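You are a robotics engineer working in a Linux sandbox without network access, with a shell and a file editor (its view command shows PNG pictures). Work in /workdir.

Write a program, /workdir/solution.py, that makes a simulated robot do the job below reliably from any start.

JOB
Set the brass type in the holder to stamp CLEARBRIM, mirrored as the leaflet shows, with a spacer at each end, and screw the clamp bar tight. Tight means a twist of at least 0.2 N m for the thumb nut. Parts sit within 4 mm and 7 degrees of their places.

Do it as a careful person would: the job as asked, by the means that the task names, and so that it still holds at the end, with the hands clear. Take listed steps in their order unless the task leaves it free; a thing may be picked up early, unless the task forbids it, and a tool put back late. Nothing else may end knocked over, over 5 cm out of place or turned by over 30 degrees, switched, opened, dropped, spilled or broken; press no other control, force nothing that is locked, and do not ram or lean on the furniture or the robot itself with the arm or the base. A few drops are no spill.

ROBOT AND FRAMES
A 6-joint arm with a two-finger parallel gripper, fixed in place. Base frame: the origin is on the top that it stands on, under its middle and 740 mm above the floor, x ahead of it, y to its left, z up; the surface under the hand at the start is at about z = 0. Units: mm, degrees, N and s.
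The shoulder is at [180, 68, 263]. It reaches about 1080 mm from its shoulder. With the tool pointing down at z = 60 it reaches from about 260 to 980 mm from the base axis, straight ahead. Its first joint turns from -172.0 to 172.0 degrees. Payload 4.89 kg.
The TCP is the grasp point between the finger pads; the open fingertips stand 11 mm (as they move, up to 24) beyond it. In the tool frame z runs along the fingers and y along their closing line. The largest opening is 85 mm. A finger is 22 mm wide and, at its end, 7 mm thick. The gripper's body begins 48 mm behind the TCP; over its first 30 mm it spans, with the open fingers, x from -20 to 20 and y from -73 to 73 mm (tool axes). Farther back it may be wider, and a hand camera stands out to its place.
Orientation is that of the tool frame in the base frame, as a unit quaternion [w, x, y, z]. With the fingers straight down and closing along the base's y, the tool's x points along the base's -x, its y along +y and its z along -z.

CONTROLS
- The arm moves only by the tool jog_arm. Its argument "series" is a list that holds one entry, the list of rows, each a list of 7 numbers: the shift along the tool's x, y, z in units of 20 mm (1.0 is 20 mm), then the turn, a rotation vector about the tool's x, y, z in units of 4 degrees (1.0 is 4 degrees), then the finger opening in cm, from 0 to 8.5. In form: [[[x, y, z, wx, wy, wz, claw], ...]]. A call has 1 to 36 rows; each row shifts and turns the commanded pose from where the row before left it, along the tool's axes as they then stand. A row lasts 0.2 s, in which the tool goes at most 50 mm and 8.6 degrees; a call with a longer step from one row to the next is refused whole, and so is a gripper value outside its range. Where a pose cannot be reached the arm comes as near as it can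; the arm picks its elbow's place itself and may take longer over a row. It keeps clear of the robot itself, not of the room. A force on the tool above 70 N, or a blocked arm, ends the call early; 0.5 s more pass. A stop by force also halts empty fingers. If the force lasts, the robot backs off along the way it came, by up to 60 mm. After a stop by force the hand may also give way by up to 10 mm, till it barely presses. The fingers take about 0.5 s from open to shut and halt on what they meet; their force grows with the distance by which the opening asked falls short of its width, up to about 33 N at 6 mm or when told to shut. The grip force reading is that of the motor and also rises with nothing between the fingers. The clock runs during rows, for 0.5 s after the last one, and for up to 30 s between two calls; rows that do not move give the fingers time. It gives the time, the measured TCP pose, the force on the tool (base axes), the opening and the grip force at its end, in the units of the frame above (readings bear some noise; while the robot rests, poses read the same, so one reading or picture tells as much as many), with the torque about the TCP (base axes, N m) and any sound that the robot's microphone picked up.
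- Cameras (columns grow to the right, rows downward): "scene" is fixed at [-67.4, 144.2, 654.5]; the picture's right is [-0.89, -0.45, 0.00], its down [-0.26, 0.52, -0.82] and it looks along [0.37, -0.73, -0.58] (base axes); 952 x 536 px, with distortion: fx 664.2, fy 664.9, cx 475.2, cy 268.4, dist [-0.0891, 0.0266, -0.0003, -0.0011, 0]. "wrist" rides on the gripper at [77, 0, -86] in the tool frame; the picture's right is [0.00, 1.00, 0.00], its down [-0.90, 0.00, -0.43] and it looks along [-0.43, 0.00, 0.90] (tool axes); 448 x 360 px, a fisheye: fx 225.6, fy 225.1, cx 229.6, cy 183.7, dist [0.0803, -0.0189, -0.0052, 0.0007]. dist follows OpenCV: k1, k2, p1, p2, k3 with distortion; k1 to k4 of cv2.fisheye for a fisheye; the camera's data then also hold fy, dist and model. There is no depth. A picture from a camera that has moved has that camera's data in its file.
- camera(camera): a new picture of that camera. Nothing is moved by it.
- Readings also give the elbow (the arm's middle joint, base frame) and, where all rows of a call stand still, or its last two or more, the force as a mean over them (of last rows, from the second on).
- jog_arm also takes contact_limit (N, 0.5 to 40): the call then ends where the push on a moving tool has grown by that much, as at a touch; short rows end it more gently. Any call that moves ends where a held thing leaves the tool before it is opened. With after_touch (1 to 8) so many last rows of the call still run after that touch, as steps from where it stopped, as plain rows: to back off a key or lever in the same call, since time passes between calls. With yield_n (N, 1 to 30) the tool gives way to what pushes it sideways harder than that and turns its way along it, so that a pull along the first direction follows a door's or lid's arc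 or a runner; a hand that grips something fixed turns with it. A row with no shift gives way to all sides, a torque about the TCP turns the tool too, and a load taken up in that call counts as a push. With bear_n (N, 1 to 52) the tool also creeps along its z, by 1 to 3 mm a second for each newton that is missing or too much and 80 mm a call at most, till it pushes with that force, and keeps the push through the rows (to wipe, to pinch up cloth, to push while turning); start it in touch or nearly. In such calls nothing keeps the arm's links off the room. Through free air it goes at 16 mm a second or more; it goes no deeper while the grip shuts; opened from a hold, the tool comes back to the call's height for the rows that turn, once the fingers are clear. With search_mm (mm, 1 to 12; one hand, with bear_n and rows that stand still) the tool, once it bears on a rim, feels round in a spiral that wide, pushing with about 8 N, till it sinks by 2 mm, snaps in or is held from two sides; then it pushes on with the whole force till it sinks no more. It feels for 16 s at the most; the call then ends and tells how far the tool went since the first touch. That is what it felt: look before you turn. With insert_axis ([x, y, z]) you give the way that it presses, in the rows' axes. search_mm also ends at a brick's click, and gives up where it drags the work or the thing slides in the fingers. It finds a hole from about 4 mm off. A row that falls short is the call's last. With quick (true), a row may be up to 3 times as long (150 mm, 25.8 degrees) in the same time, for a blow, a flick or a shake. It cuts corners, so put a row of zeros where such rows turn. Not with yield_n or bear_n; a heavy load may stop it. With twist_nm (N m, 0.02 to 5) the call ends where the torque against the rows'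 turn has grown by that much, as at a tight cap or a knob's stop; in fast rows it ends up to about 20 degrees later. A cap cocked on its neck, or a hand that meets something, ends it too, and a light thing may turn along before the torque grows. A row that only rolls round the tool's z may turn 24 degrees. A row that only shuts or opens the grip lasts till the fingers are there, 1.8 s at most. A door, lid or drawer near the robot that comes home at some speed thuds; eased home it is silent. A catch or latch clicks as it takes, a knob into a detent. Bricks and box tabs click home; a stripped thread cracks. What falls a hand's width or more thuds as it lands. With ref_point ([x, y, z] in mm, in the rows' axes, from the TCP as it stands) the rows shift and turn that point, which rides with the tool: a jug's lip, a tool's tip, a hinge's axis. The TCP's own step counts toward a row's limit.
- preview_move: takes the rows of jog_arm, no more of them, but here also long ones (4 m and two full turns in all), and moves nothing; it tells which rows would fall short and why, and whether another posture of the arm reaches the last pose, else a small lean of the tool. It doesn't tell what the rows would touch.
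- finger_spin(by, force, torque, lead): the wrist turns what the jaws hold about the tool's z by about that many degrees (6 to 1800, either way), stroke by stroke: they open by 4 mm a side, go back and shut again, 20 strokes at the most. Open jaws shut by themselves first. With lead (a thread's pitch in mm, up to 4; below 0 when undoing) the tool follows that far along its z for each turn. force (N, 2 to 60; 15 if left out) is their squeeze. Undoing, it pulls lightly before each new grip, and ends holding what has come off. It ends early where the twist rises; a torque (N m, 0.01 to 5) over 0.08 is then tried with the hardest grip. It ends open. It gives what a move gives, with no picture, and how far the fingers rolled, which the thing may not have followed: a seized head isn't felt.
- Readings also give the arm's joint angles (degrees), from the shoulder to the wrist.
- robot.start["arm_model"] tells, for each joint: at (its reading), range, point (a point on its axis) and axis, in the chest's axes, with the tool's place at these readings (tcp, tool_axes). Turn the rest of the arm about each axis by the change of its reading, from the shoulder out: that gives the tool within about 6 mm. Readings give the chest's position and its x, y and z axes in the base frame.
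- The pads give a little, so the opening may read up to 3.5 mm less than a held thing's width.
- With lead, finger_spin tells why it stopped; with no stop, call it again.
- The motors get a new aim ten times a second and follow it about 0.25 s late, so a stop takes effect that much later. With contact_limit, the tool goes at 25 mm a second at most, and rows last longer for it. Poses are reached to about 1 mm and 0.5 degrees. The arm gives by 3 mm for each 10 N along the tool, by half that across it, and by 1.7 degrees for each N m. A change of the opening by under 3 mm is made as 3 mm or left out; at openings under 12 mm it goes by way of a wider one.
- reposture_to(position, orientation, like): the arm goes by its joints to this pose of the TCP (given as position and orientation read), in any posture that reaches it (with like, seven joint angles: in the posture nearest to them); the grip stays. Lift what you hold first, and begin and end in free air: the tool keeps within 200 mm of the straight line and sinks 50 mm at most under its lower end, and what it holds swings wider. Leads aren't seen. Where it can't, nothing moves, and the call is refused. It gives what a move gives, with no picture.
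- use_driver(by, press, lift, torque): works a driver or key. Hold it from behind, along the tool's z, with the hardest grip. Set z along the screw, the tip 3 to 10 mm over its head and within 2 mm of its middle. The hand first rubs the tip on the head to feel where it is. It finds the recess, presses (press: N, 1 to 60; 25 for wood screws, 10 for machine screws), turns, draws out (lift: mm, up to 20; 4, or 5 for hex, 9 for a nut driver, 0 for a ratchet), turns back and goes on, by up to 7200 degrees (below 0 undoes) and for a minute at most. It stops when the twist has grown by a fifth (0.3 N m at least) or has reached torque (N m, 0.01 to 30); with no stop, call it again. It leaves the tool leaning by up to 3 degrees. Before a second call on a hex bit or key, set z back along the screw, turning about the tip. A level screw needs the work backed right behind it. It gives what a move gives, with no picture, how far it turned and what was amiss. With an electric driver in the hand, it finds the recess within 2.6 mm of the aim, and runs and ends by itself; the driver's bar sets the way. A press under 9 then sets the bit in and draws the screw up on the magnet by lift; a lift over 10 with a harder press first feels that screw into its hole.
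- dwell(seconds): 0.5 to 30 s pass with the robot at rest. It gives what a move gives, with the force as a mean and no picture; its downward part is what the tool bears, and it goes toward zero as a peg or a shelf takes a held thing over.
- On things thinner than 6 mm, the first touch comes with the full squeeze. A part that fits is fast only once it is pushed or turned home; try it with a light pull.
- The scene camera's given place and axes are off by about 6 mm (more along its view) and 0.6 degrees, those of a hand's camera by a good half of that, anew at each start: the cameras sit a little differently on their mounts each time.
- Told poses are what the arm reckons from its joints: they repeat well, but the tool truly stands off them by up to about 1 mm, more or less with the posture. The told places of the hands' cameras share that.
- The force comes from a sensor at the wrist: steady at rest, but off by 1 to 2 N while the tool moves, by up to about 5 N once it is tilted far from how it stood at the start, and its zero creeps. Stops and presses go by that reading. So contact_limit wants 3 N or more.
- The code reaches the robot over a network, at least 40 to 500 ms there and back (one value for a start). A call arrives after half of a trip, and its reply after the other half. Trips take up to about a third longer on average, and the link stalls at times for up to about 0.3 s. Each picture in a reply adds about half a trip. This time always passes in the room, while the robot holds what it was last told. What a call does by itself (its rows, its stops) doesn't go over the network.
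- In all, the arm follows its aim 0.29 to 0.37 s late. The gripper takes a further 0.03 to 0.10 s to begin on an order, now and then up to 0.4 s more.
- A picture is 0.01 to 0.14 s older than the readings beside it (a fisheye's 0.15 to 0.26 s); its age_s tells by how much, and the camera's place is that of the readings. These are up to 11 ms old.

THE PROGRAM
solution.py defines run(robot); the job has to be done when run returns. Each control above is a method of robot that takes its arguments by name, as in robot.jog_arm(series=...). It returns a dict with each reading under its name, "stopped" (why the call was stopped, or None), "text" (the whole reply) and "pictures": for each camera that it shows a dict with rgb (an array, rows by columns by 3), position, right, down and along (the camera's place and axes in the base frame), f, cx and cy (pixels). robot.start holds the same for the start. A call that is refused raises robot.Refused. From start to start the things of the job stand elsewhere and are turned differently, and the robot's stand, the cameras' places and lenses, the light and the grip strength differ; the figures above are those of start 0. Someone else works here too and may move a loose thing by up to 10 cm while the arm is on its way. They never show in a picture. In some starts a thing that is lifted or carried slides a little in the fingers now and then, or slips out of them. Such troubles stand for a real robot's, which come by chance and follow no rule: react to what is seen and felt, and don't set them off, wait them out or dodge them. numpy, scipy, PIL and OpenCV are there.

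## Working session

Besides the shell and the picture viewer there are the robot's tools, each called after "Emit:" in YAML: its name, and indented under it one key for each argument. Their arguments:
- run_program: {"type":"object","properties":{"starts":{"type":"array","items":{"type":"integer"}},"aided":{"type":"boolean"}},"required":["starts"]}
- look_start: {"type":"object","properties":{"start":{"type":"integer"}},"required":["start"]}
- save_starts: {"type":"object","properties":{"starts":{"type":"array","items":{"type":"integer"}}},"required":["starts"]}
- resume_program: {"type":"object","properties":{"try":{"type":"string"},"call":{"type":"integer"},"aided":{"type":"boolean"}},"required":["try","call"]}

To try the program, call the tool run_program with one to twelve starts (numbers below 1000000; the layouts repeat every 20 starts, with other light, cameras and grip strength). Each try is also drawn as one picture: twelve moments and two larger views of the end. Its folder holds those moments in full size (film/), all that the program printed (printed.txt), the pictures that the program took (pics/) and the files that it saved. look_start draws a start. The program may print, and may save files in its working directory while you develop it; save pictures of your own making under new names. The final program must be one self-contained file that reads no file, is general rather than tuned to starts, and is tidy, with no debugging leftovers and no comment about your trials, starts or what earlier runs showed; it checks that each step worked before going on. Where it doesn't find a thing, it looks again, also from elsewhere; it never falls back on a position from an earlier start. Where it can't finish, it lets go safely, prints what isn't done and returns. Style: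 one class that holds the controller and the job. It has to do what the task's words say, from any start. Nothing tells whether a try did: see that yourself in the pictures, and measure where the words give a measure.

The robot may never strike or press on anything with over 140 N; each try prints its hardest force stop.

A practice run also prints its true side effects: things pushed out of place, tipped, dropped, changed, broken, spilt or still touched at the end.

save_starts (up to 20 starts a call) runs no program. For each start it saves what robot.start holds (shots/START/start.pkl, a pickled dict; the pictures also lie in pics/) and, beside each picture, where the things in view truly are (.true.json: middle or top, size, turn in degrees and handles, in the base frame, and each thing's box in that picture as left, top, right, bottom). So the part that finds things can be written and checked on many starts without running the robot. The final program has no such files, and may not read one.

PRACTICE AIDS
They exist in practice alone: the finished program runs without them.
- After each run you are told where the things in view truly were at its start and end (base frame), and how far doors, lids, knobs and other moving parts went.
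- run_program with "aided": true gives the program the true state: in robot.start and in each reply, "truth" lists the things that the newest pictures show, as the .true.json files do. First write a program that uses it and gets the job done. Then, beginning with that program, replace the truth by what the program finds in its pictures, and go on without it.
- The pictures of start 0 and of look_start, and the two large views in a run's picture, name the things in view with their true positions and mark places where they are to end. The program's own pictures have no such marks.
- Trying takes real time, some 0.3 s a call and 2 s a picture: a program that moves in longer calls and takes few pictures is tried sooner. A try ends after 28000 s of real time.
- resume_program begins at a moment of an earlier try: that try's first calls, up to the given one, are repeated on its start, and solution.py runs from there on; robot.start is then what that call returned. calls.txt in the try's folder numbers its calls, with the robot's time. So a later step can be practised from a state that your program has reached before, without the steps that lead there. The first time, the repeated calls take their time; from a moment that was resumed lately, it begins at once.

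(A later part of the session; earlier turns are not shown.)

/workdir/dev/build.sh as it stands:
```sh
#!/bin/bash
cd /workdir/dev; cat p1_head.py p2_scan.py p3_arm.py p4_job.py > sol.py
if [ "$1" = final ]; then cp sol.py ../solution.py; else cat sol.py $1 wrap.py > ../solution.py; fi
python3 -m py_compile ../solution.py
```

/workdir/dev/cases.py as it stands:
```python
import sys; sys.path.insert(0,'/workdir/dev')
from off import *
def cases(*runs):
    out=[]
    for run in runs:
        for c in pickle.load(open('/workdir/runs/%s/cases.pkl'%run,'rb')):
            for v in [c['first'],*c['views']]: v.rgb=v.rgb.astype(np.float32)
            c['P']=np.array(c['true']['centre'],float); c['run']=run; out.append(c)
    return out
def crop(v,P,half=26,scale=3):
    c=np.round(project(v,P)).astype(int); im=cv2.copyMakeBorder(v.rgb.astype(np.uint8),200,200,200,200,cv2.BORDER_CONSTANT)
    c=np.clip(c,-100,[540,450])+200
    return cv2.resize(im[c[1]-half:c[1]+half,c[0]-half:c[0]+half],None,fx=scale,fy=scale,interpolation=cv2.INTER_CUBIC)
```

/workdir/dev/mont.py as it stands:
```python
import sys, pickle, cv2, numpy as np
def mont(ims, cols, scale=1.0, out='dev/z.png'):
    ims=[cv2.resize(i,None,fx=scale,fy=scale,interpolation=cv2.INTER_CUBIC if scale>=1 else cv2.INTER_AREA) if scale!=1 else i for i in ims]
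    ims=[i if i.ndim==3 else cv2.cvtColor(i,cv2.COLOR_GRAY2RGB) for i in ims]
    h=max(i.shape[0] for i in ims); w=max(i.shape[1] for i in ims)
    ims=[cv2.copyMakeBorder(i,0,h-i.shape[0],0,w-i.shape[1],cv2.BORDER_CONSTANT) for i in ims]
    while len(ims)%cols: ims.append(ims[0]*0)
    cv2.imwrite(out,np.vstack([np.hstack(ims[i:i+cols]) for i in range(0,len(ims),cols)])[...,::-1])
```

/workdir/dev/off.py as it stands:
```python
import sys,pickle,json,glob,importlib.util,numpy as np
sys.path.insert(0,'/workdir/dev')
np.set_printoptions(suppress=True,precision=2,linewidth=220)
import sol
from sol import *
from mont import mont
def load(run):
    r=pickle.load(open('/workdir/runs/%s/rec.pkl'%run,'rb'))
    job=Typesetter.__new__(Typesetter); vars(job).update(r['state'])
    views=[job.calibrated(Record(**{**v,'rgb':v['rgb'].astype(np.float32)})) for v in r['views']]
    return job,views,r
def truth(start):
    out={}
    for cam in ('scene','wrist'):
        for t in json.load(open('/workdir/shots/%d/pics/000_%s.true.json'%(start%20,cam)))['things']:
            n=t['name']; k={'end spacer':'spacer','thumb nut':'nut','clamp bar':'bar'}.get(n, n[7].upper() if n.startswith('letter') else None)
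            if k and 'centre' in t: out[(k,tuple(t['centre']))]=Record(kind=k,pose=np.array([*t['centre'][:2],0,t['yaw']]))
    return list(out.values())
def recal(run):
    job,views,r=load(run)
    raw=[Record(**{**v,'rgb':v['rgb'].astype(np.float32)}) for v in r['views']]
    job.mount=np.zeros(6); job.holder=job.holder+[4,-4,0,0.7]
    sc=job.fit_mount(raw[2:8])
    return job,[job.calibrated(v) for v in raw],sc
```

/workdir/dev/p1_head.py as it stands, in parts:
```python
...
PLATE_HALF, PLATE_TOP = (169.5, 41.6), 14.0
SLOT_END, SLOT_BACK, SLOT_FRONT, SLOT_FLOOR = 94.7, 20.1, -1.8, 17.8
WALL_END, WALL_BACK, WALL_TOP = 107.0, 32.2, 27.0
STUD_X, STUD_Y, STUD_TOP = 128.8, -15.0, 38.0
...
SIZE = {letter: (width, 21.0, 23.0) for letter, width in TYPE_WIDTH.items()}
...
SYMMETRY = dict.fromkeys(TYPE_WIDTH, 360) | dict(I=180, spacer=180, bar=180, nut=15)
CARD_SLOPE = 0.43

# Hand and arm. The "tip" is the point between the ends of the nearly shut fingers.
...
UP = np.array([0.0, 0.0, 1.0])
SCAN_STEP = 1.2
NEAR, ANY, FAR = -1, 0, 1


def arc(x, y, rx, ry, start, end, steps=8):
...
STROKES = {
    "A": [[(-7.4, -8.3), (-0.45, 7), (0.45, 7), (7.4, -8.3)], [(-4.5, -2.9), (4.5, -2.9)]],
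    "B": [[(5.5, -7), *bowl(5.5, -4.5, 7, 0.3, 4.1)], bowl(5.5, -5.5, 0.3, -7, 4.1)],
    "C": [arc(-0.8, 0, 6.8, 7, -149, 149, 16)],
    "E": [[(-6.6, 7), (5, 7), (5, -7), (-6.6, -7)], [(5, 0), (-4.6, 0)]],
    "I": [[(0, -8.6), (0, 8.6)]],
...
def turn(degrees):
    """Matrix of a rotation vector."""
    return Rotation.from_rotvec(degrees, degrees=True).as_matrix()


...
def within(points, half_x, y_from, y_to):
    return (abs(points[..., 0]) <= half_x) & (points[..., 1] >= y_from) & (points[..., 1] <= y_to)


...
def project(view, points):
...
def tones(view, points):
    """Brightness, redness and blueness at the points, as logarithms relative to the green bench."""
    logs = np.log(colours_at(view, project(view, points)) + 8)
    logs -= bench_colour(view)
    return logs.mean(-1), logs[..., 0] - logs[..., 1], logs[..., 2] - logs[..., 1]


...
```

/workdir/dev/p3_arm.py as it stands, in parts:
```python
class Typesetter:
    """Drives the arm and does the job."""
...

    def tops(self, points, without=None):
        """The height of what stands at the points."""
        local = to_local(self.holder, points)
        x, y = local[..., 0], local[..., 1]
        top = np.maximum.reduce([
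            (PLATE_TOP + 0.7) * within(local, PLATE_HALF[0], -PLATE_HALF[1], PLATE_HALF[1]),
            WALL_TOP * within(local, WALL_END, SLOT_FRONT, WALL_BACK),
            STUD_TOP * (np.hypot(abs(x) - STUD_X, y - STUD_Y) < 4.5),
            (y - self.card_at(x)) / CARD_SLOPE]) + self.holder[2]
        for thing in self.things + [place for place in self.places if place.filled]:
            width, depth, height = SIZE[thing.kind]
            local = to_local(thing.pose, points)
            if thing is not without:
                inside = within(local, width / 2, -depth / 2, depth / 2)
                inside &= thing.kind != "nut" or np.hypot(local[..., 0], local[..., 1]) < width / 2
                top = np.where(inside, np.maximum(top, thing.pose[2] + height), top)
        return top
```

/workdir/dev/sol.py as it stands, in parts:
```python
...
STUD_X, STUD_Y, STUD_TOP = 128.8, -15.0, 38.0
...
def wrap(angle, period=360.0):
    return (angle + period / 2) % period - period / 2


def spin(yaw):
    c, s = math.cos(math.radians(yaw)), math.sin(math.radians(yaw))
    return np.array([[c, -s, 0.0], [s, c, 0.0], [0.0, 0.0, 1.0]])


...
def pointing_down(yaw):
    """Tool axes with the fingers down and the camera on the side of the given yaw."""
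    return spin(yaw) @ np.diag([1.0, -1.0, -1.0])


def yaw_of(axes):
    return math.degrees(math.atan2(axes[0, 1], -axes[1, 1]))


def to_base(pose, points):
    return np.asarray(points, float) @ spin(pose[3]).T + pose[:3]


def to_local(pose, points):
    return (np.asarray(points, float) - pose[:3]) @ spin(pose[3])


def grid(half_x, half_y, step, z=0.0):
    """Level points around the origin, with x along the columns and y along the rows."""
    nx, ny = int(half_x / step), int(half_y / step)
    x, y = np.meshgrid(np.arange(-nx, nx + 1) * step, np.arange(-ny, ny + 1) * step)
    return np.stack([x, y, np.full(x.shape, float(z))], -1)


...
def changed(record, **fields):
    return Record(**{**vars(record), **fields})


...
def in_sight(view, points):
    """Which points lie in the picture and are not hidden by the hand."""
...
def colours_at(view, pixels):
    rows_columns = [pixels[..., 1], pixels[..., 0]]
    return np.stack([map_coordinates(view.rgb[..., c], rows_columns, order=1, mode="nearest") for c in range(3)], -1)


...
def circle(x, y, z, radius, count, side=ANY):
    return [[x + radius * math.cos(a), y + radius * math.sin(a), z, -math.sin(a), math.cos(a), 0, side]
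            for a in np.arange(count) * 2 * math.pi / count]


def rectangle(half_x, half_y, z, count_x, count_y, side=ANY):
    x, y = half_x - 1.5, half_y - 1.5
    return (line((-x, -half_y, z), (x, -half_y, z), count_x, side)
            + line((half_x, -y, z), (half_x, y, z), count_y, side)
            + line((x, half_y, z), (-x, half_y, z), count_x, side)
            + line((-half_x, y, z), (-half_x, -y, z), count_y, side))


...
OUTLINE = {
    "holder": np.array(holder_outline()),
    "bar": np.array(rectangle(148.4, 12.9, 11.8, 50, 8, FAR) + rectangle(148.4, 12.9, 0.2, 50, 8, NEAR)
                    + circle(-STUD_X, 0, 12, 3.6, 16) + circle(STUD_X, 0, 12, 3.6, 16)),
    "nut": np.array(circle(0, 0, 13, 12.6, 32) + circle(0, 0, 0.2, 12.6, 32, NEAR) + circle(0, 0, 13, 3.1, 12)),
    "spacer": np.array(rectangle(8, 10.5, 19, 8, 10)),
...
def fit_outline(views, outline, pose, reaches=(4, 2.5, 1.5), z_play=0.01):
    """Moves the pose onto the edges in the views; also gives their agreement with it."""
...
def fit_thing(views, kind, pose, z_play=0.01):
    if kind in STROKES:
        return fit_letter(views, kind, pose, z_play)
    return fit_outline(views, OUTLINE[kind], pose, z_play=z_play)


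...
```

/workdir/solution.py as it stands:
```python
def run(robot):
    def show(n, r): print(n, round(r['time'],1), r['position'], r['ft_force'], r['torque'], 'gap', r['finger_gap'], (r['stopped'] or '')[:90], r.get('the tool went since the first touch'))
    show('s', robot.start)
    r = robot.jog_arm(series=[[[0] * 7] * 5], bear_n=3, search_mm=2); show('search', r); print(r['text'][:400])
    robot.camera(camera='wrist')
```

```bash
cd /workdir && python3 - <<'E'
import sys; sys.path.insert(0,'dev')
from off import *
import re
for run in ('016_start8','018_start0','018_start1','018_start3','020_start10','020_start7','020_start9'):
    job,views,r=load(run); L=open('runs/%s/log.txt'%run).read().split('\n')
    for i,l in enumerate(L):
        if l.startswith('> grasp'):
            m=re.findall(r'<(\w+) \[([^\]]*)\] (\d+) ',l)
            if not m: kind=None; continue
            m=m[0]; kind=m[0]; pose=np.array(m[1].split(),float); turned=int(m[2]); gv=None
        elif 'view' in l and l.startswith('   #') and 'preview' not in l:
            k=int(l.split()[-1])
            if L[i-1].startswith('> slid') and kind=='bar':
                g=views[gv]; v=views[k]
                p0,s0=fit_thing([g],kind,[*pose[:3],yaw_of(g.tool)-turned])
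                holes=to_base(p0,[[-STUD_X,0,0],[STUD_X,0,0]])
                now=(holes-g.tip)@g.tool@v.tool.T+v.tip
                h,s=fit_outline([v],OUTLINE['holder'],job.holder,reaches=(2.5,1.5,1.5))
                studs=np.array([[-STUD_X,STUD_Y,0],[STUD_X,STUD_Y,0]])
                a=to_local(job.holder,now); b=to_local(h,now); a=a[np.argsort(a[:,0])]-studs; b=b[np.argsort(b[:,0])]-studs
                print(run,'inhand yaw %.2f'%wrap(p0[3]-yaw_of(g.tool)+turned),'told',a.ravel(),'seen',b[:,:2].ravel(),'%.2f'%s, 'told-tip diff',(v.tip-v.told_tip))
            elif 'gv' in dir() and gv is None: gv=k
E
```

```text
016_start8 inhand yaw -0.10 told [-0.28  0.13 45.21 -0.28 -0.65 45.53] seen [ 0.2   0.    0.2  -0.56] 0.70 told-tip diff [0.19 0.16 0.21]
018_start0 inhand yaw -0.07 told [ 0.14 -0.05 57.54  0.14  0.06 58.2 ] seen [0.33 0.26 0.33 0.81] 0.60 told-tip diff [-0.29 -0.    0.21]
018_start1 inhand yaw 0.06 told [ 0.06  0.12 57.02  0.06  0.61 57.11] seen [ 0.43 -0.01  0.43  0.44] 0.62 told-tip diff [-0.16 -0.22 -0.05]
018_start3 inhand yaw -0.02 told [-0.9  -2.57 58.62 -0.91 -1.09 58.49] seen [-0.17 -2.24 -0.18 -0.94] 0.53 told-tip diff [0.15 0.08 0.18]
020_start10 inhand yaw -0.01 told [ 0.07 -0.46 57.64  0.07 -1.17 58.7 ] seen [ 0.41  0.04  0.4  -1.13] 0.57 told-tip diff [-0.06  0.07 -0.06]
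020_start7 inhand yaw -0.18 told [-0.53  0.86 57.76 -0.53  0.37 57.19] seen [-0.46  0.8  -0.46  0.42] 0.55 told-tip diff [ 0.05 -0.16  0.36]
020_start7 inhand yaw -0.19 told [-0.19  1.75 58.09 -0.19  1.29 57.14] seen [-0.29  1.35 -0.3   0.87] 0.53 told-tip diff [ 0.36 -0.13  0.13]
020_start9 inhand yaw -0.04 told [ 0.21  1.25 56.74  0.21  0.25 57.02] seen [0.39 1.28 0.39 0.24] 0.56 told-tip diff [-0.08  0.29 -0.06]
```

```bash
cd /workdir && cat > dev/cov.py <<'E'
import sys; sys.path.insert(0,'dev')
from off import *
job,views,r=load('020_start13'); v0=views[8]
def station(x,y,side,h=130,gap=40):
    tool=pointing_down(side); tip=np.array([x,y,h])-77*spin(side)[:,0]
    return changed(v0,tool=tool,tip=tip,origin=tip+tool@v0.tool.T@(v0.origin-v0.tip),axes=tool@v0.tool.T@v0.axes,gap=gap)
G=grid(480,400,5,23)+[0,-100,0]
def cover(st):
    tot=np.zeros(G.shape[:2],int)
    for s in st:
        v=station(*s); h=v.origin[2]-22; loc=to_local(np.array([*v.origin[:2],22,s[2]]),G)
        ok=in_sight(v,G)&(abs(loc[...,0]+0.2*h)<0.62*h)&(abs(loc[...,1])<h)&in_sight(v,G-[0,0,23])
        tot+=cv2.erode(ok.astype(np.uint8),np.ones((5,5)),borderValue=0)
    return tot
def show(st):
    t=cover(st); im=np.dstack([np.clip(t*80,0,255)]*3).astype(np.uint8); im=cv2.resize(im,None,fx=3,fy=3,interpolation=0)
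    px=lambda p:(int((p[0]+480)/5*3),int((p[1]+500)/5*3))
    cv2.rectangle(im,px((-169,-41)),px((169,41)),(0,0,255))
    for s in range(20):
        T=[t for t in truth(s) if t.kind=='P']
        if not T: continue
        yaw=T[0].pose[3]+4; H=np.array([*(T[0].pose[:2]-(spin(yaw)@[-87,-95,0])[:2]),0,yaw])
        for t in truth(s): cv2.circle(im,px(to_local(H,t.pose[:3])),2,(255,0,0),-1)
    return im[::-1]
A=[(0, 30, -90), (317, 20, 0), (317, -200, 0), (0, -250, -90), (0, -110, -90), (-317, -200, 180), (-317, 20, 180)]
B=[(-40, 50, 180),(110, 50, 0), (317, 20, 0), (317, -200, 0), (0, -250, -90), (0, -90, -90), (-317, -200, 180), (-317, 20, 180)]
C=[(-150,50,180),(40,50,180),(150, 50, 0), (340, 0, 0), (317, -200, 0), (0, -250, -90), (0, -90, -90), (-317, -200, 180), (-340, 0, 180)]
D=[(0,105,90), (317, 20, 0), (317, -200, 0), (0, -250, -90), (0, -90, -90), (-317, -200, 180), (-317, 20, 180)]
mont([show(A),show(B),show(C),show(D)],2)
E
python3 dev/cov.py
```

```text
(no output)
```

View /workdir/dev/z.png

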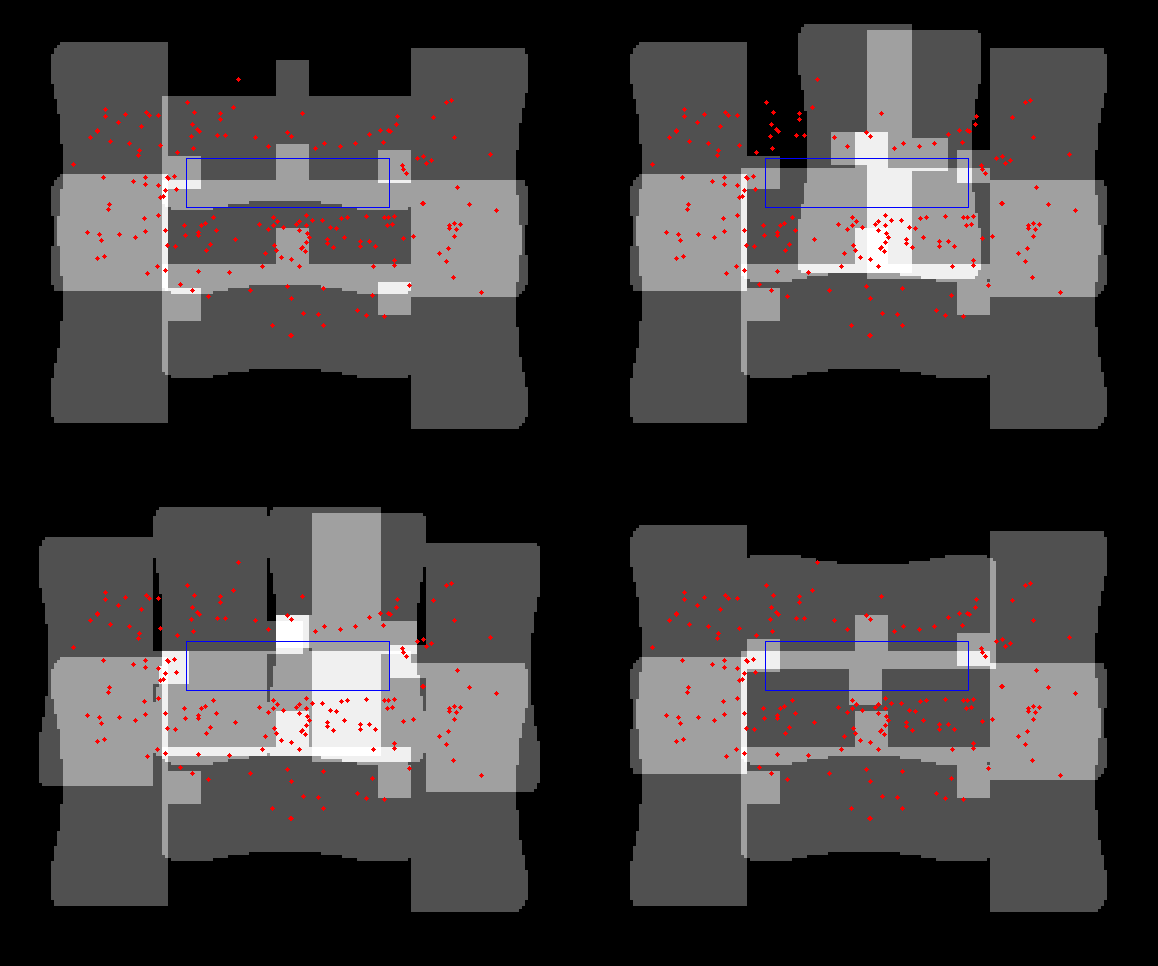

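```bash
cd /workdir/dev && cat > p2b_body.py <<'E'


# ---------------------------------------------------------------- tumbled things
# A "body" is a thing in any attitude: its kind, its middle, and its own axes (z is its top).

@functools.cache
def shape_of(kind):
    """Points on a thing's corners and edges, about its middle."""
    x, y, z = np.divide(SIZE[kind], 2)
    if kind == "nut":
        return np.array([row[:3] for radius, at in ((x, z), (x, COLLAR - z), (7.5, -z)) for row in circle(0, 0, at, radius, 16)])
    layers = [(x, y, -z), (x, y, z - RELIEF), (x - 2.5, y - 2.5, z)] if kind in STROKES else [(x, y, -z), (x, y, z)]
    return np.array([[i * x, j * y, z] for x, y, z in layers for i in (-1, 0, 1) for j in (-1, 0, 1) if i or j])


def body_of(thing):
    kind, attitude = ("spacer", turn(LYING[thing.kind])) if thing.kind in LYING else (thing.kind, np.eye(3))
    return Record(kind=kind, middle=thing.pose[:3] + SIZE[thing.kind][2] / 2 * UP, axes=spin(thing.pose[3]) @ attitude)


def corners_of(body):
    return body.middle + shape_of(body.kind) @ body.axes.T


def cast(origin, points, height):
    """Where the points appear on a level plane, seen from origin."""
    return (origin + (points - origin) * (origin[..., 2:] - height) / (origin[..., 2:] - points[..., 2:]))[..., :2]


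def fill_hull(shape, cells):
    mask = np.zeros(shape, np.uint8)
    cv2.fillConvexPoly(mask, cv2.convexHull(np.rint(cells * 8).astype(np.int32)), 1, shift=3)
    return mask > 0


def disc(radius):
    return (np.linalg.norm(grid(radius, radius, 1), axis=-1) <= radius).astype(np.uint8)


def stains(view, kind, middle, half, step, solids):
    """Maps the view round middle: what has the kind's colour and is no known solid, and what could hide such a thing."""
    points = grid(half, half, step) + middle
    light, red, blue = tones(view, points)
    if kind == "nut":
        around = cv2.morphologyEx(light.astype(np.float32), cv2.MORPH_CLOSE, disc(18 / step))
        coloured = (light < around - 0.45) & (light < -0.45)
    else:
        coloured = blue - red > 0.35 if kind == "bar" else red - blue > 0.2
    hidden = ~in_sight(view, points)
    coloured &= ~hidden
    for solid_kind, corners in solids:
        shade = fill_hull(hidden.shape, (cast(view.origin, corners, middle[2]) - points[0, 0, :2]) / step)
        hidden |= shade & (corners[:, 2].max() > middle[2] - 4)
        if kind == solid_kind or kind in STROKES and solid_kind in STROKES:
            shade = cv2.dilate(shade.astype(np.uint8), disc(1.8 / step)) > 0
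            coloured, hidden = coloured & ~shade, hidden | shade
    joined = cv2.morphologyEx(coloured.astype(np.uint8), cv2.MORPH_CLOSE, disc(2 / step))
    count, labels = cv2.connectedComponents(cv2.morphologyEx(joined, cv2.MORPH_OPEN, disc(2.2 / step)))
    return Record(points=points, hidden=hidden, blobs=[labels == label for label in range(1, count)])


def silhouette(view, kind, middle, solids):
    """How far the thing near middle reaches in each direction in this view, and a map of how far a point is outside it."""
    length = max(SIZE[kind])
    step = 0.6 + length / 600
    marks = stains(view, kind, middle, 0.6 * length + 40, step, solids)
    near = np.linalg.norm(marks.points - middle, axis=-1) < 0.4 * length + 10
    blob = max(marks.blobs, key=lambda blob: np.sum(blob & near), default=~near)
    if np.sum(blob & near) * step ** 2 < 80:
        return None
    possible = fill_hull(blob.shape, np.argwhere(blob)[:, ::-1]) | marks.hidden
    return Record(view=view, origin=view.origin, corner=marks.points[0, 0, :2], step=step, hidden=marks.hidden,
                  centre=marks.points[blob].mean(0), reach=(marks.points[blob][:, :2] @ COMPASS.T).max(0),
                  outside=step * cv2.distanceTransform((~possible).astype(np.uint8), cv2.DIST_L2, 5))


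def lettering(body, sights, height):
    """Above 0 where the body's top shows a letter in these sights, below 0 where it shows plain brass."""
    face = body.middle + grid(SIZE[body.kind][0] / 2 - 2.5, 8, 1, 10).reshape(-1, 3) @ body.axes.T
    votes = weights = 0.0
    for sight in sights:
        ray = sight.origin - body.middle
        cells = np.rint((cast(sight.origin, face, height) - sight.corner) / sight.step).astype(int)
        shown = ~sight.hidden[tuple(np.clip(cells, 0, len(sight.hidden) - 1).T[::-1])]
        weight = (ray @ body.axes[:, 2] / np.linalg.norm(ray) - 0.25) * shown.mean()
        if weight > 0 and shown.mean() > 0.5:
            _, red, blue = tones(sight.view, face[shown])
            votes += weight * np.clip((0.33 - np.percentile(red - blue, 20)) / 0.15, -1, 1)
            weights += weight
    return votes / (weights + 0.1)


def fit_body(views, kind, middle, solids, tops):
    """The body near middle whose silhouettes match the views best, and its mean miss in mm."""
    sights = [sight for sight in (silhouette(view, kind, middle, solids) for view in views) if sight]
    if len(sights) < 2:
        return None, math.inf
    origins, reaches, outside = (np.array([getattr(sight, name) for sight in sights]) for name in ("origin", "reach", "outside"))
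    rays = np.array([sight.centre for sight in sights]) - origins
    across = np.eye(3) - rays[:, :, None] * rays[:, None] / np.sum(rays ** 2, 1)[:, None, None]
    centre = np.linalg.solve(across.sum(0), np.einsum("nij,nj->i", across, origins))
    layers = np.repeat(np.arange(len(sights)), len(shape_of(kind)))

    def body_at(values, axes):
        return Record(kind=kind, middle=values[:3], axes=turn(values[3:]) @ axes)

    def errors(values, axes):
        flat = cast(origins[:, None], corners_of(body_at(values, axes)), middle[2])
        columns, rows = ((flat - sights[0].corner) / sights[0].step).reshape(-1, 2).T
        short = np.maximum(reaches - (flat @ COMPASS.T).max(1), 0).ravel()
        return np.concatenate([short, map_coordinates(outside, [layers, rows, columns], order=1, mode="nearest"), 0.1 * values[3:5]])

    fits = []
    for attitude, yaw in itertools.product(([0, 0, 0], [180, 0, 0], [90, 0, 0], [0, 90, 0]), range(0, 360, 30)):
        axes = spin(yaw) @ turn(attitude)
        result = least_squares(errors, [*centre, 0, 0, 0], args=(axes,), loss="soft_l1", f_scale=0.5, x_scale="jac", max_nfev=20)
        body = body_at(result.x, axes)
        inner = 0.97 * corners_of(body) + 0.03 * body.middle
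        cost = result.cost / len(sights) + 0.3 * min(abs(np.min(inner[:, 2] - tops(inner)) - 0.3), 3)
        cost -= 1.5 * lettering(body, sights, middle[2]) if kind in STROKES else 0
        fits.append((cost, body, result.fun.mean()))
    return min(fits, key=lambda fit: fit[0])[1:]
E
python3 - <<'E'
def sub(f, a, b):
    s=open(f).read(); assert s.count(a)==1,(f,a,s.count(a)); open(f,'w').write(s.replace(a,b))
sub('p1_head.py','CARD_SLOPE = 0.43\n','''RELIEF, COLLAR = 2.3, 3.5
CARD_SLOPE = 0.43

# A spacer that has tipped over, and how it is turned.
SIZE.update({"spacer on its back": (16.0, 19.0, 21.0), "spacer on its side": (19.0, 21.0, 16.0)})
LYING = {"spacer on its back": [90, 0, 0], "spacer on its side": [0, 90, 0]}
''')
sub('p1_head.py','NEAR, ANY, FAR = -1, 0, 1\n','NEAR, ANY, FAR = -1, 0, 1\nCOMPASS = np.array([[math.cos(k * math.pi / 12), math.sin(k * math.pi / 12)] for k in range(24)])\n')
sub('build.sh','p2_scan.py p3','p2_scan.py p2b_body.py p3')
sub('p3_arm.py','''            WALL_TOP * within(local, WALL_END, SLOT_FRONT, WALL_BACK),
''','''            SLOT_FLOOR * within(local, WALL_END, SLOT_FRONT, WALL_BACK),
            WALL_TOP * (within(local, WALL_END, SLOT_FRONT, WALL_BACK) & ~within(local, SLOT_END, SLOT_FRONT, SLOT_BACK)),
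''')
sub('p3_arm.py','''    def tops(self''','''    def solids(self):
        """The kinds and corners of all that is known to stand here."""
        solids = [(thing.kind, corners_of(body_of(thing))) for thing in self.things + [p for p in self.places if p.filled]]
        blocks = [("wall", 0, (SLOT_BACK + WALL_BACK) / 2, WALL_END, (WALL_BACK - SLOT_BACK) / 2, WALL_TOP)]
        for side in (-1, 1):
            blocks += [("wall", side * (SLOT_END + WALL_END) / 2, 9, (WALL_END - SLOT_END) / 2, 11, WALL_TOP),
                       ("nut", side * STUD_X, STUD_Y, 2.8, 2.8, STUD_TOP)]
        for kind, x, y, half_x, half_y, top in blocks:
            corners = itertools.product((x - half_x, x + half_x), (y - half_y, y + half_y), (PLATE_TOP, top))
            solids.append((kind, to_base(self.holder, list(corners))))
        return solids

    def tops(self''')
E
./build.sh; cd ..; cat > dev/t10.py <<'E'
import sys,time; sys.path.insert(0,'/workdir/dev')
from cases import *
C=cases(*sys.argv[2:]); ims=[]
sel=eval(sys.argv[1])
for i,c in enumerate(C):
    if c['kind']=='spacer' or i not in sel: continue
    job=Typesetter.__new__(Typesetter); job.holder=c['holder']; job.cards=c['cards']; job.things=c['things']; job.places=[]
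    t=time.time(); mid=np.array([*c['P'][:2]+[3,-3],job.holder[2]+18])
    body,miss=fit_body(c['views'],c['kind'],mid,job.solids(),job.tops)
    if body is None: print(i,c['kind'],None); continue
    up=body.axes[:,2]
    print(i,c['kind'],'miss %.2f'%miss,'d',body.middle-c['P'],'tilt %.0f/%d'%(np.degrees(np.arccos(up[2])),c['true']['tilt']),'z-comp',body.axes[2],'z %.1f %.1f'%(corners_of(body)[:,2].min(),corners_of(body)[:,2].max()),c['true']['foot_top_z'],'%.1fs'%(time.time()-t))
    if c['kind']=='bar': continue
    row=[]
    for v in c['views']:
        im=crop(v,c['P']).copy(); o=np.round(project(v,c['P']))-26
        for p in project(v,corners_of(body)): cv2.circle(im,tuple(((p-o+0.5)*3).astype(int).tolist()),1,(255,0,0),-1)
        a,b=[tuple(((project(v,p)-o+0.5)*3).astype(int).tolist()) for p in (body.middle,body.middle+up*16)]
        cv2.arrowedLine(im,a,b,(0,255,255),1); row.append(im)
    ims+=row+[row[0]*0]*(8-len(row))
if ims: mont(ims,8)
E
python3 dev/t10.py "range(20)" 022_start9 022_start0
```

```text
0 A miss 0.15 d [0.43 0.48 0.05] tilt 2/0 z-comp [ 0.03 -0.02  1.  ] z 0.1 23.9 [0.0, 23.0] 1.4s
1 I miss 0.13 d [ 1.87 -0.13  1.77] tilt 91/90 z-comp [-1.   -0.08 -0.01] z 0.8 14.7 [0.0, 12.0] 1.2s
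3 M miss 0.15 d [-0.44 -0.04  0.68] tilt 179/90 z-comp [ 0.    0.02 -1.  ] z 0.0 23.4 [0.0, 23.0] 1.2s
4 R miss 0.15 d [0.08 0.29 0.41] tilt 179/90 z-comp [-0.01 -0.   -1.  ] z 13.8 37.0 [14.0, 35.0] 1.4s
5 B miss 0.21 d [ 0.45 -1.26 -0.13] tilt 169/15 z-comp [-0.    0.19 -0.98] z 15.1 41.1 [14.0, 42.0] 1.3s
6 R miss 0.20 d [-0.4   0.76  0.28] tilt 179/90 z-comp [-0.01  0.01 -1.  ] z -0.4 23.0 [0.0, 21.0] 1.4s
7 nut miss 4.07 d [ 0.2   1.34 -1.43] tilt 13/90 z-comp [-0.21  0.1   0.97] z 2.5 19.9 [-5.0, 29.0] 1.4s
8 nut miss 1.17 d [ 2.61 -2.17 -0.88] tilt 17/90 z-comp [ 0.19 -0.22  0.96] z 16.7 35.1 [9.0, 43.0] 1.0s
9 bar miss 0.37 d [ 0.77 -0.48  0.37] tilt 6/6 z-comp [-0.02 -0.1   0.99] z 31.8 52.9 [33.0, 51.0] 2.2s
10 A miss 0.43 d [ 0.49 -0.52  0.44] tilt 178/180 z-comp [ 0.01 -0.03 -1.  ] z 12.6 36.3 [12.0, 35.0] 1.4s
11 I miss 0.29 d [-1.61 -0.03  0.67] tilt 87/90 z-comp [-1.   -0.03  0.05] z 11.8 25.4 [11.0, 25.0] 1.4s
13 M miss 0.13 d [-0.3  -0.6   0.08] tilt 2/0 z-comp [-0.01  0.03  1.  ] z 0.2 23.9 [0.0, 23.0] 1.0s
14 R miss 1.08 d [1.61 0.02 0.94] tilt 169/90 z-comp [ 0.16  0.09 -0.98] z 15.0 41.5 [14.0, 40.0] 1.4s
15 B miss 1.92 d [ 0.5  -0.43  2.46] tilt 96/18 z-comp [ 0.    0.99 -0.11] z 19.0 42.2 [14.0, 43.0] 1.2s
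16 R miss 0.16 d [-0.01  0.32 -0.44] tilt 178/90 z-comp [ 0.02 -0.02 -1.  ] z -1.3 22.5 [0.0, 21.0] 1.2s
17 nut miss 0.91 d [ 4.25  2.25 -5.21] tilt 75/0 z-comp [-0.96 -0.1   0.25] z -11.3 15.7 [0.0, 13.0] 0.6s
18 nut miss 0.98 d [ 2.8   5.4  -0.67] tilt 16/90 z-comp [ 0.   -0.27  0.96] z 17.0 35.1 [9.0, 43.0] 1.5s
19 bar miss 0.05 d [-0.03 -1.22 -0.96] tilt 38/42 z-comp [-0.09 -0.61  0.79] z 1.9 54.2 [0.0, 59.0] 2.2s
```

```bash
cd /workdir && cat > dev/t11.py <<'E'
import sys,time; sys.path.insert(0,'/workdir/dev')
from cases import *
C=cases('022_start9','022_start0'); ims=[]
for i in (3,6,14,15,16,7,8,17,18):
    c=C[i]
    job=Typesetter.__new__(Typesetter); job.holder=c['holder']; job.cards=c['cards']; job.things=c['things']; job.places=[]
    mid=np.array([*c['P'][:2],job.holder[2]+18]); row=[]
    for v in c['views'][:4]:
        m=stains(v,c['kind'],mid,36,0.6,job.solids())
        im=np.clip(colours_at(v,project(v,m.points)),0,255).astype(np.uint8); im=(255*(im/255.)**0.7).astype(np.uint8)
        light,red,blue=tones(v,m.points)
        b=np.clip((red-blue)*200+30 if c['kind']!='nut' else 200+light*100,0,255).astype(np.uint8); b=np.dstack([b]*3)
        b[m.hidden,2]=200
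        for bl in m.blobs: cv2.drawContours(b,cv2.findContours(bl.astype(np.uint8),cv2.RETR_LIST,cv2.CHAIN_APPROX_NONE)[0],-1,(255,0,0),1)
        row+=[im,b]
    ims+=row+[row[0]*0]*(8-len(row))
mont(ims,8,1.3)
E
python3 dev/t11.py
```

```text
(no output)
```

View /workdir/dev/z.png

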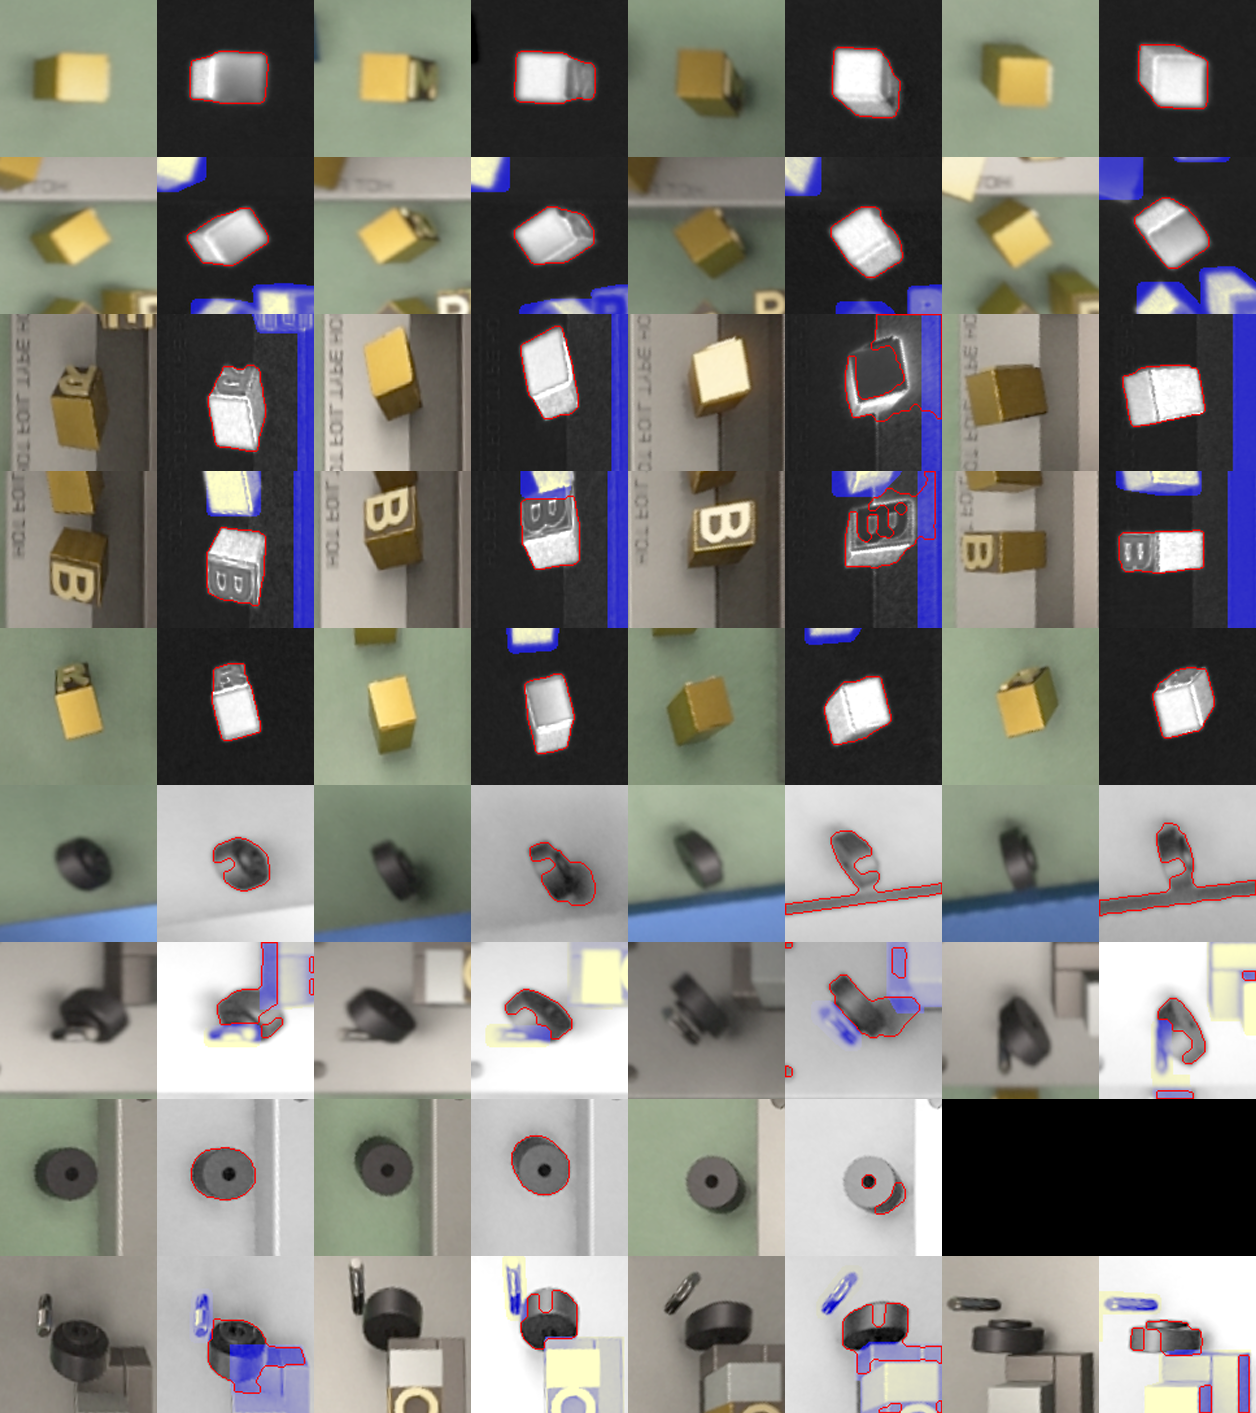

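```bash
cd /workdir/dev && python3 - <<'E'
def sub(f, a, b):
    s=open(f).read(); assert s.count(a)==1,(f,a,s.count(a)); open(f,'w').write(s.replace(a,b))
f='p2b_body.py'
sub(f,'red - blue > 0.2\n','(red - blue > 0.4) | (red - blue > 0.1) & (colours_at(view, project(view, points))[..., 0] > 245)\n')
sub(f,'''            _, red, blue = tones(sight.view, face[shown])
            votes += weight * np.clip((0.33 - np.percentile(red - blue, 20)) / 0.15, -1, 1)
''','''            light, flat = tones(sight.view, face[shown])[0], np.column_stack([face[shown], np.ones(shown.sum())])
            texture = np.std(light - flat @ np.linalg.lstsq(flat, light)[0])
            votes += weight * np.clip(texture / 0.1 - 1, -1, 1)
''')
open(f,'a').write('''

def fit_nut(views, middle, tops):
    """The nut near middle whose silhouettes stand out darkest against the views, and that contrast from 0 to 1."""
    step, contrasts = 0.5, []
    points = grid(60, 60, step) + middle
    for view in views:
        light, red, blue = tones(view, points)
        image = cv2.GaussianBlur(light - 1.5 * np.clip(np.minimum(red, blue), 0, 0.25), None, 1.5)
        by_row, by_column = np.gradient(image, step)
        slope = (np.dstack([by_column, by_row]) @ COMPASS.T) * in_sight(view, points)[..., None]
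        contrasts.append(slope / (abs(slope) + 0.08))

    def best_of(centre, span, attitudes):
        shifts = np.array(list(itertools.product(np.linspace(-span, span, 13), repeat=3)))
        for axes in attitudes:
            corners, score = centre + shape_of("nut") @ axes.T, 0.0
            for view, contrast in zip(views, contrasts):
                rim = corners[(cast(view.origin, corners, middle[2]) @ COMPASS.T).argmax(0)]
                cells = np.rint((cast(view.origin, rim + shifts[:, None], middle[2]) - points[0, 0, :2]) / step).astype(int)
                columns, rows = np.moveaxis(np.clip(cells, 0, len(points) - 1), -1, 0)
                score = score + contrast[rows, columns, np.arange(len(COMPASS))].mean(1) / len(views)
            yield score.max(), Record(kind="nut", middle=centre + shifts[score.argmax()], axes=axes)

    leans = [spin(yaw) @ turn([0, lean, 0]) for lean in range(0, 181, 30) for yaw in range(0, 360, 20 if lean % 180 else 360)]
    nudges = [turn([x, y, 0]) for x, y in itertools.product((-12, -6, 0, 6, 12), repeat=2)]
    fits = []
    for _, rough in sorted(best_of(middle, 13, leans), key=lambda fit: -fit[0])[:8]:
        score, body = max(best_of(rough.middle, 3, [rough.axes @ nudge for nudge in nudges]), key=lambda fit: fit[0])
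        fits.append((score - 0.02 * hovering(body, tops), body))
    return max(fits, key=lambda fit: fit[0])[::-1]
''')
sub(f,'''        inner = 0.97 * corners_of(body) + 0.03 * body.middle
        cost = result.cost / len(sights) + 0.3 * min(abs(np.min(inner[:, 2] - tops(inner)) - 0.3), 3)
''','''        cost = result.cost / len(sights) + 0.3 * hovering(body, tops)
''')
sub(f,'def cast(','''def hovering(body, tops):
    """How far a body is from resting on what is under it, up to 3 mm."""
    inner = 0.97 * corners_of(body) + 0.03 * body.middle
    return min(abs(np.min(inner[:, 2] - tops(inner)) - 0.3), 3)


def cast(''')
sub('t10.py',"body,miss=fit_body(c['views'],c['kind'],mid,job.solids(),job.tops)","body,miss=fit_body(c['views'],c['kind'],mid,job.solids(),job.tops) if c['kind']!='nut' else fit_nut(c['views'],mid,job.tops)")
E
./build.sh; cd ..; python3 dev/t10.py "range(20)" 022_start9 022_start0;  python3 dev/t10.py "(1,3,7,8,11,14,15,17,18)" 022_start9 022_start0 >/dev/null
```

```text
0 A miss 0.87 d [ 0.91 -1.91 -3.57] tilt 166/0 z-comp [-0.24 -0.02 -0.97] z -4.7 22.3 [0.0, 23.0] 0.7s
1 I miss 0.16 d [ 1.86 -0.42  2.08] tilt 89/90 z-comp [-1.   -0.05  0.02] z 1.4 14.8 [0.0, 12.0] 0.7s
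3 M miss 0.33 d [-0.24 -0.2   0.72] tilt 89/90 z-comp [-1.    0.02  0.01] z -0.2 23.6 [0.0, 23.0] 0.8s
4 R miss 0.25 d [-0.02  0.63  0.12] tilt 179/90 z-comp [ 0.02 -0.   -1.  ] z 13.5 36.8 [14.0, 35.0] 0.8s
5 B miss 0.65 d [-0.41 -1.55 -0.54] tilt 172/15 z-comp [-0.08 -0.1  -0.99] z 14.7 40.7 [14.0, 42.0] 0.7s
6 R miss 0.24 d [-0.17  0.54  0.86] tilt 90/90 z-comp [0.02 1.   0.01] z 1.2 22.6 [0.0, 21.0] 0.8s
7 nut miss 0.67 d [ 0.33 -0.33 -0.4 ] tilt 90/90 z-comp [-1.  0.  0.] z -1.2 24.4 [-5.0, 29.0] 7.2s
8 nut miss 0.63 d [ 2.5 -2.5 -0.4] tilt 90/90 z-comp [-1.  0.  0.] z 12.8 38.4 [9.0, 43.0] 6.4s
9 bar miss 0.37 d [ 0.77 -0.48  0.37] tilt 6/6 z-comp [-0.02 -0.1   0.99] z 31.8 52.9 [33.0, 51.0] 1.1s
10 A miss 0.65 d [ 0.36 -0.09  1.91] tilt 13/180 z-comp [0.14 0.18 0.97] z 11.4 39.6 [12.0, 35.0] 0.6s
11 I miss 0.45 d [-1.52 -0.48  0.52] tilt 84/90 z-comp [-0.99 -0.04  0.1 ] z 11.0 25.8 [11.0, 25.0] 0.7s
13 M miss 0.69 d [-0.47 -0.08 -5.72] tilt 180/0 z-comp [ 0. -0. -1.] z -5.3 17.8 [0.0, 23.0] 0.4s
14 R miss 0.28 d [ 0.59 -0.65  1.08] tilt 88/90 z-comp [0.29 0.96 0.03] z 15.2 40.9 [14.0, 40.0] 0.6s
15 B miss 0.49 d [ 1.05 -0.5   0.51] tilt 106/18 z-comp [-0.03  0.96 -0.28] z 15.6 42.1 [14.0, 43.0] 0.6s
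16 R miss 0.21 d [-0.21 -0.18  0.29] tilt 87/90 z-comp [-0.01  1.    0.06] z 0.0 22.4 [0.0, 21.0] 0.5s
17 nut miss 0.79 d [ 0.83 -0.33  2.53] tilt 167/0 z-comp [ 0.21 -0.1  -0.97] z 0.2 17.6 [0.0, 13.0] 2.7s
18 nut miss 0.73 d [ 0.33 -0.83  0.37] tilt 96/90 z-comp [-0.99 -0.01 -0.1 ] z 13.0 39.4 [9.0, 43.0] 6.3s
19 bar miss 0.05 d [-0.03 -1.22 -0.96] tilt 38/42 z-comp [-0.09 -0.61  0.79] z 1.9 54.2 [0.0, 59.0] 1.0s
```

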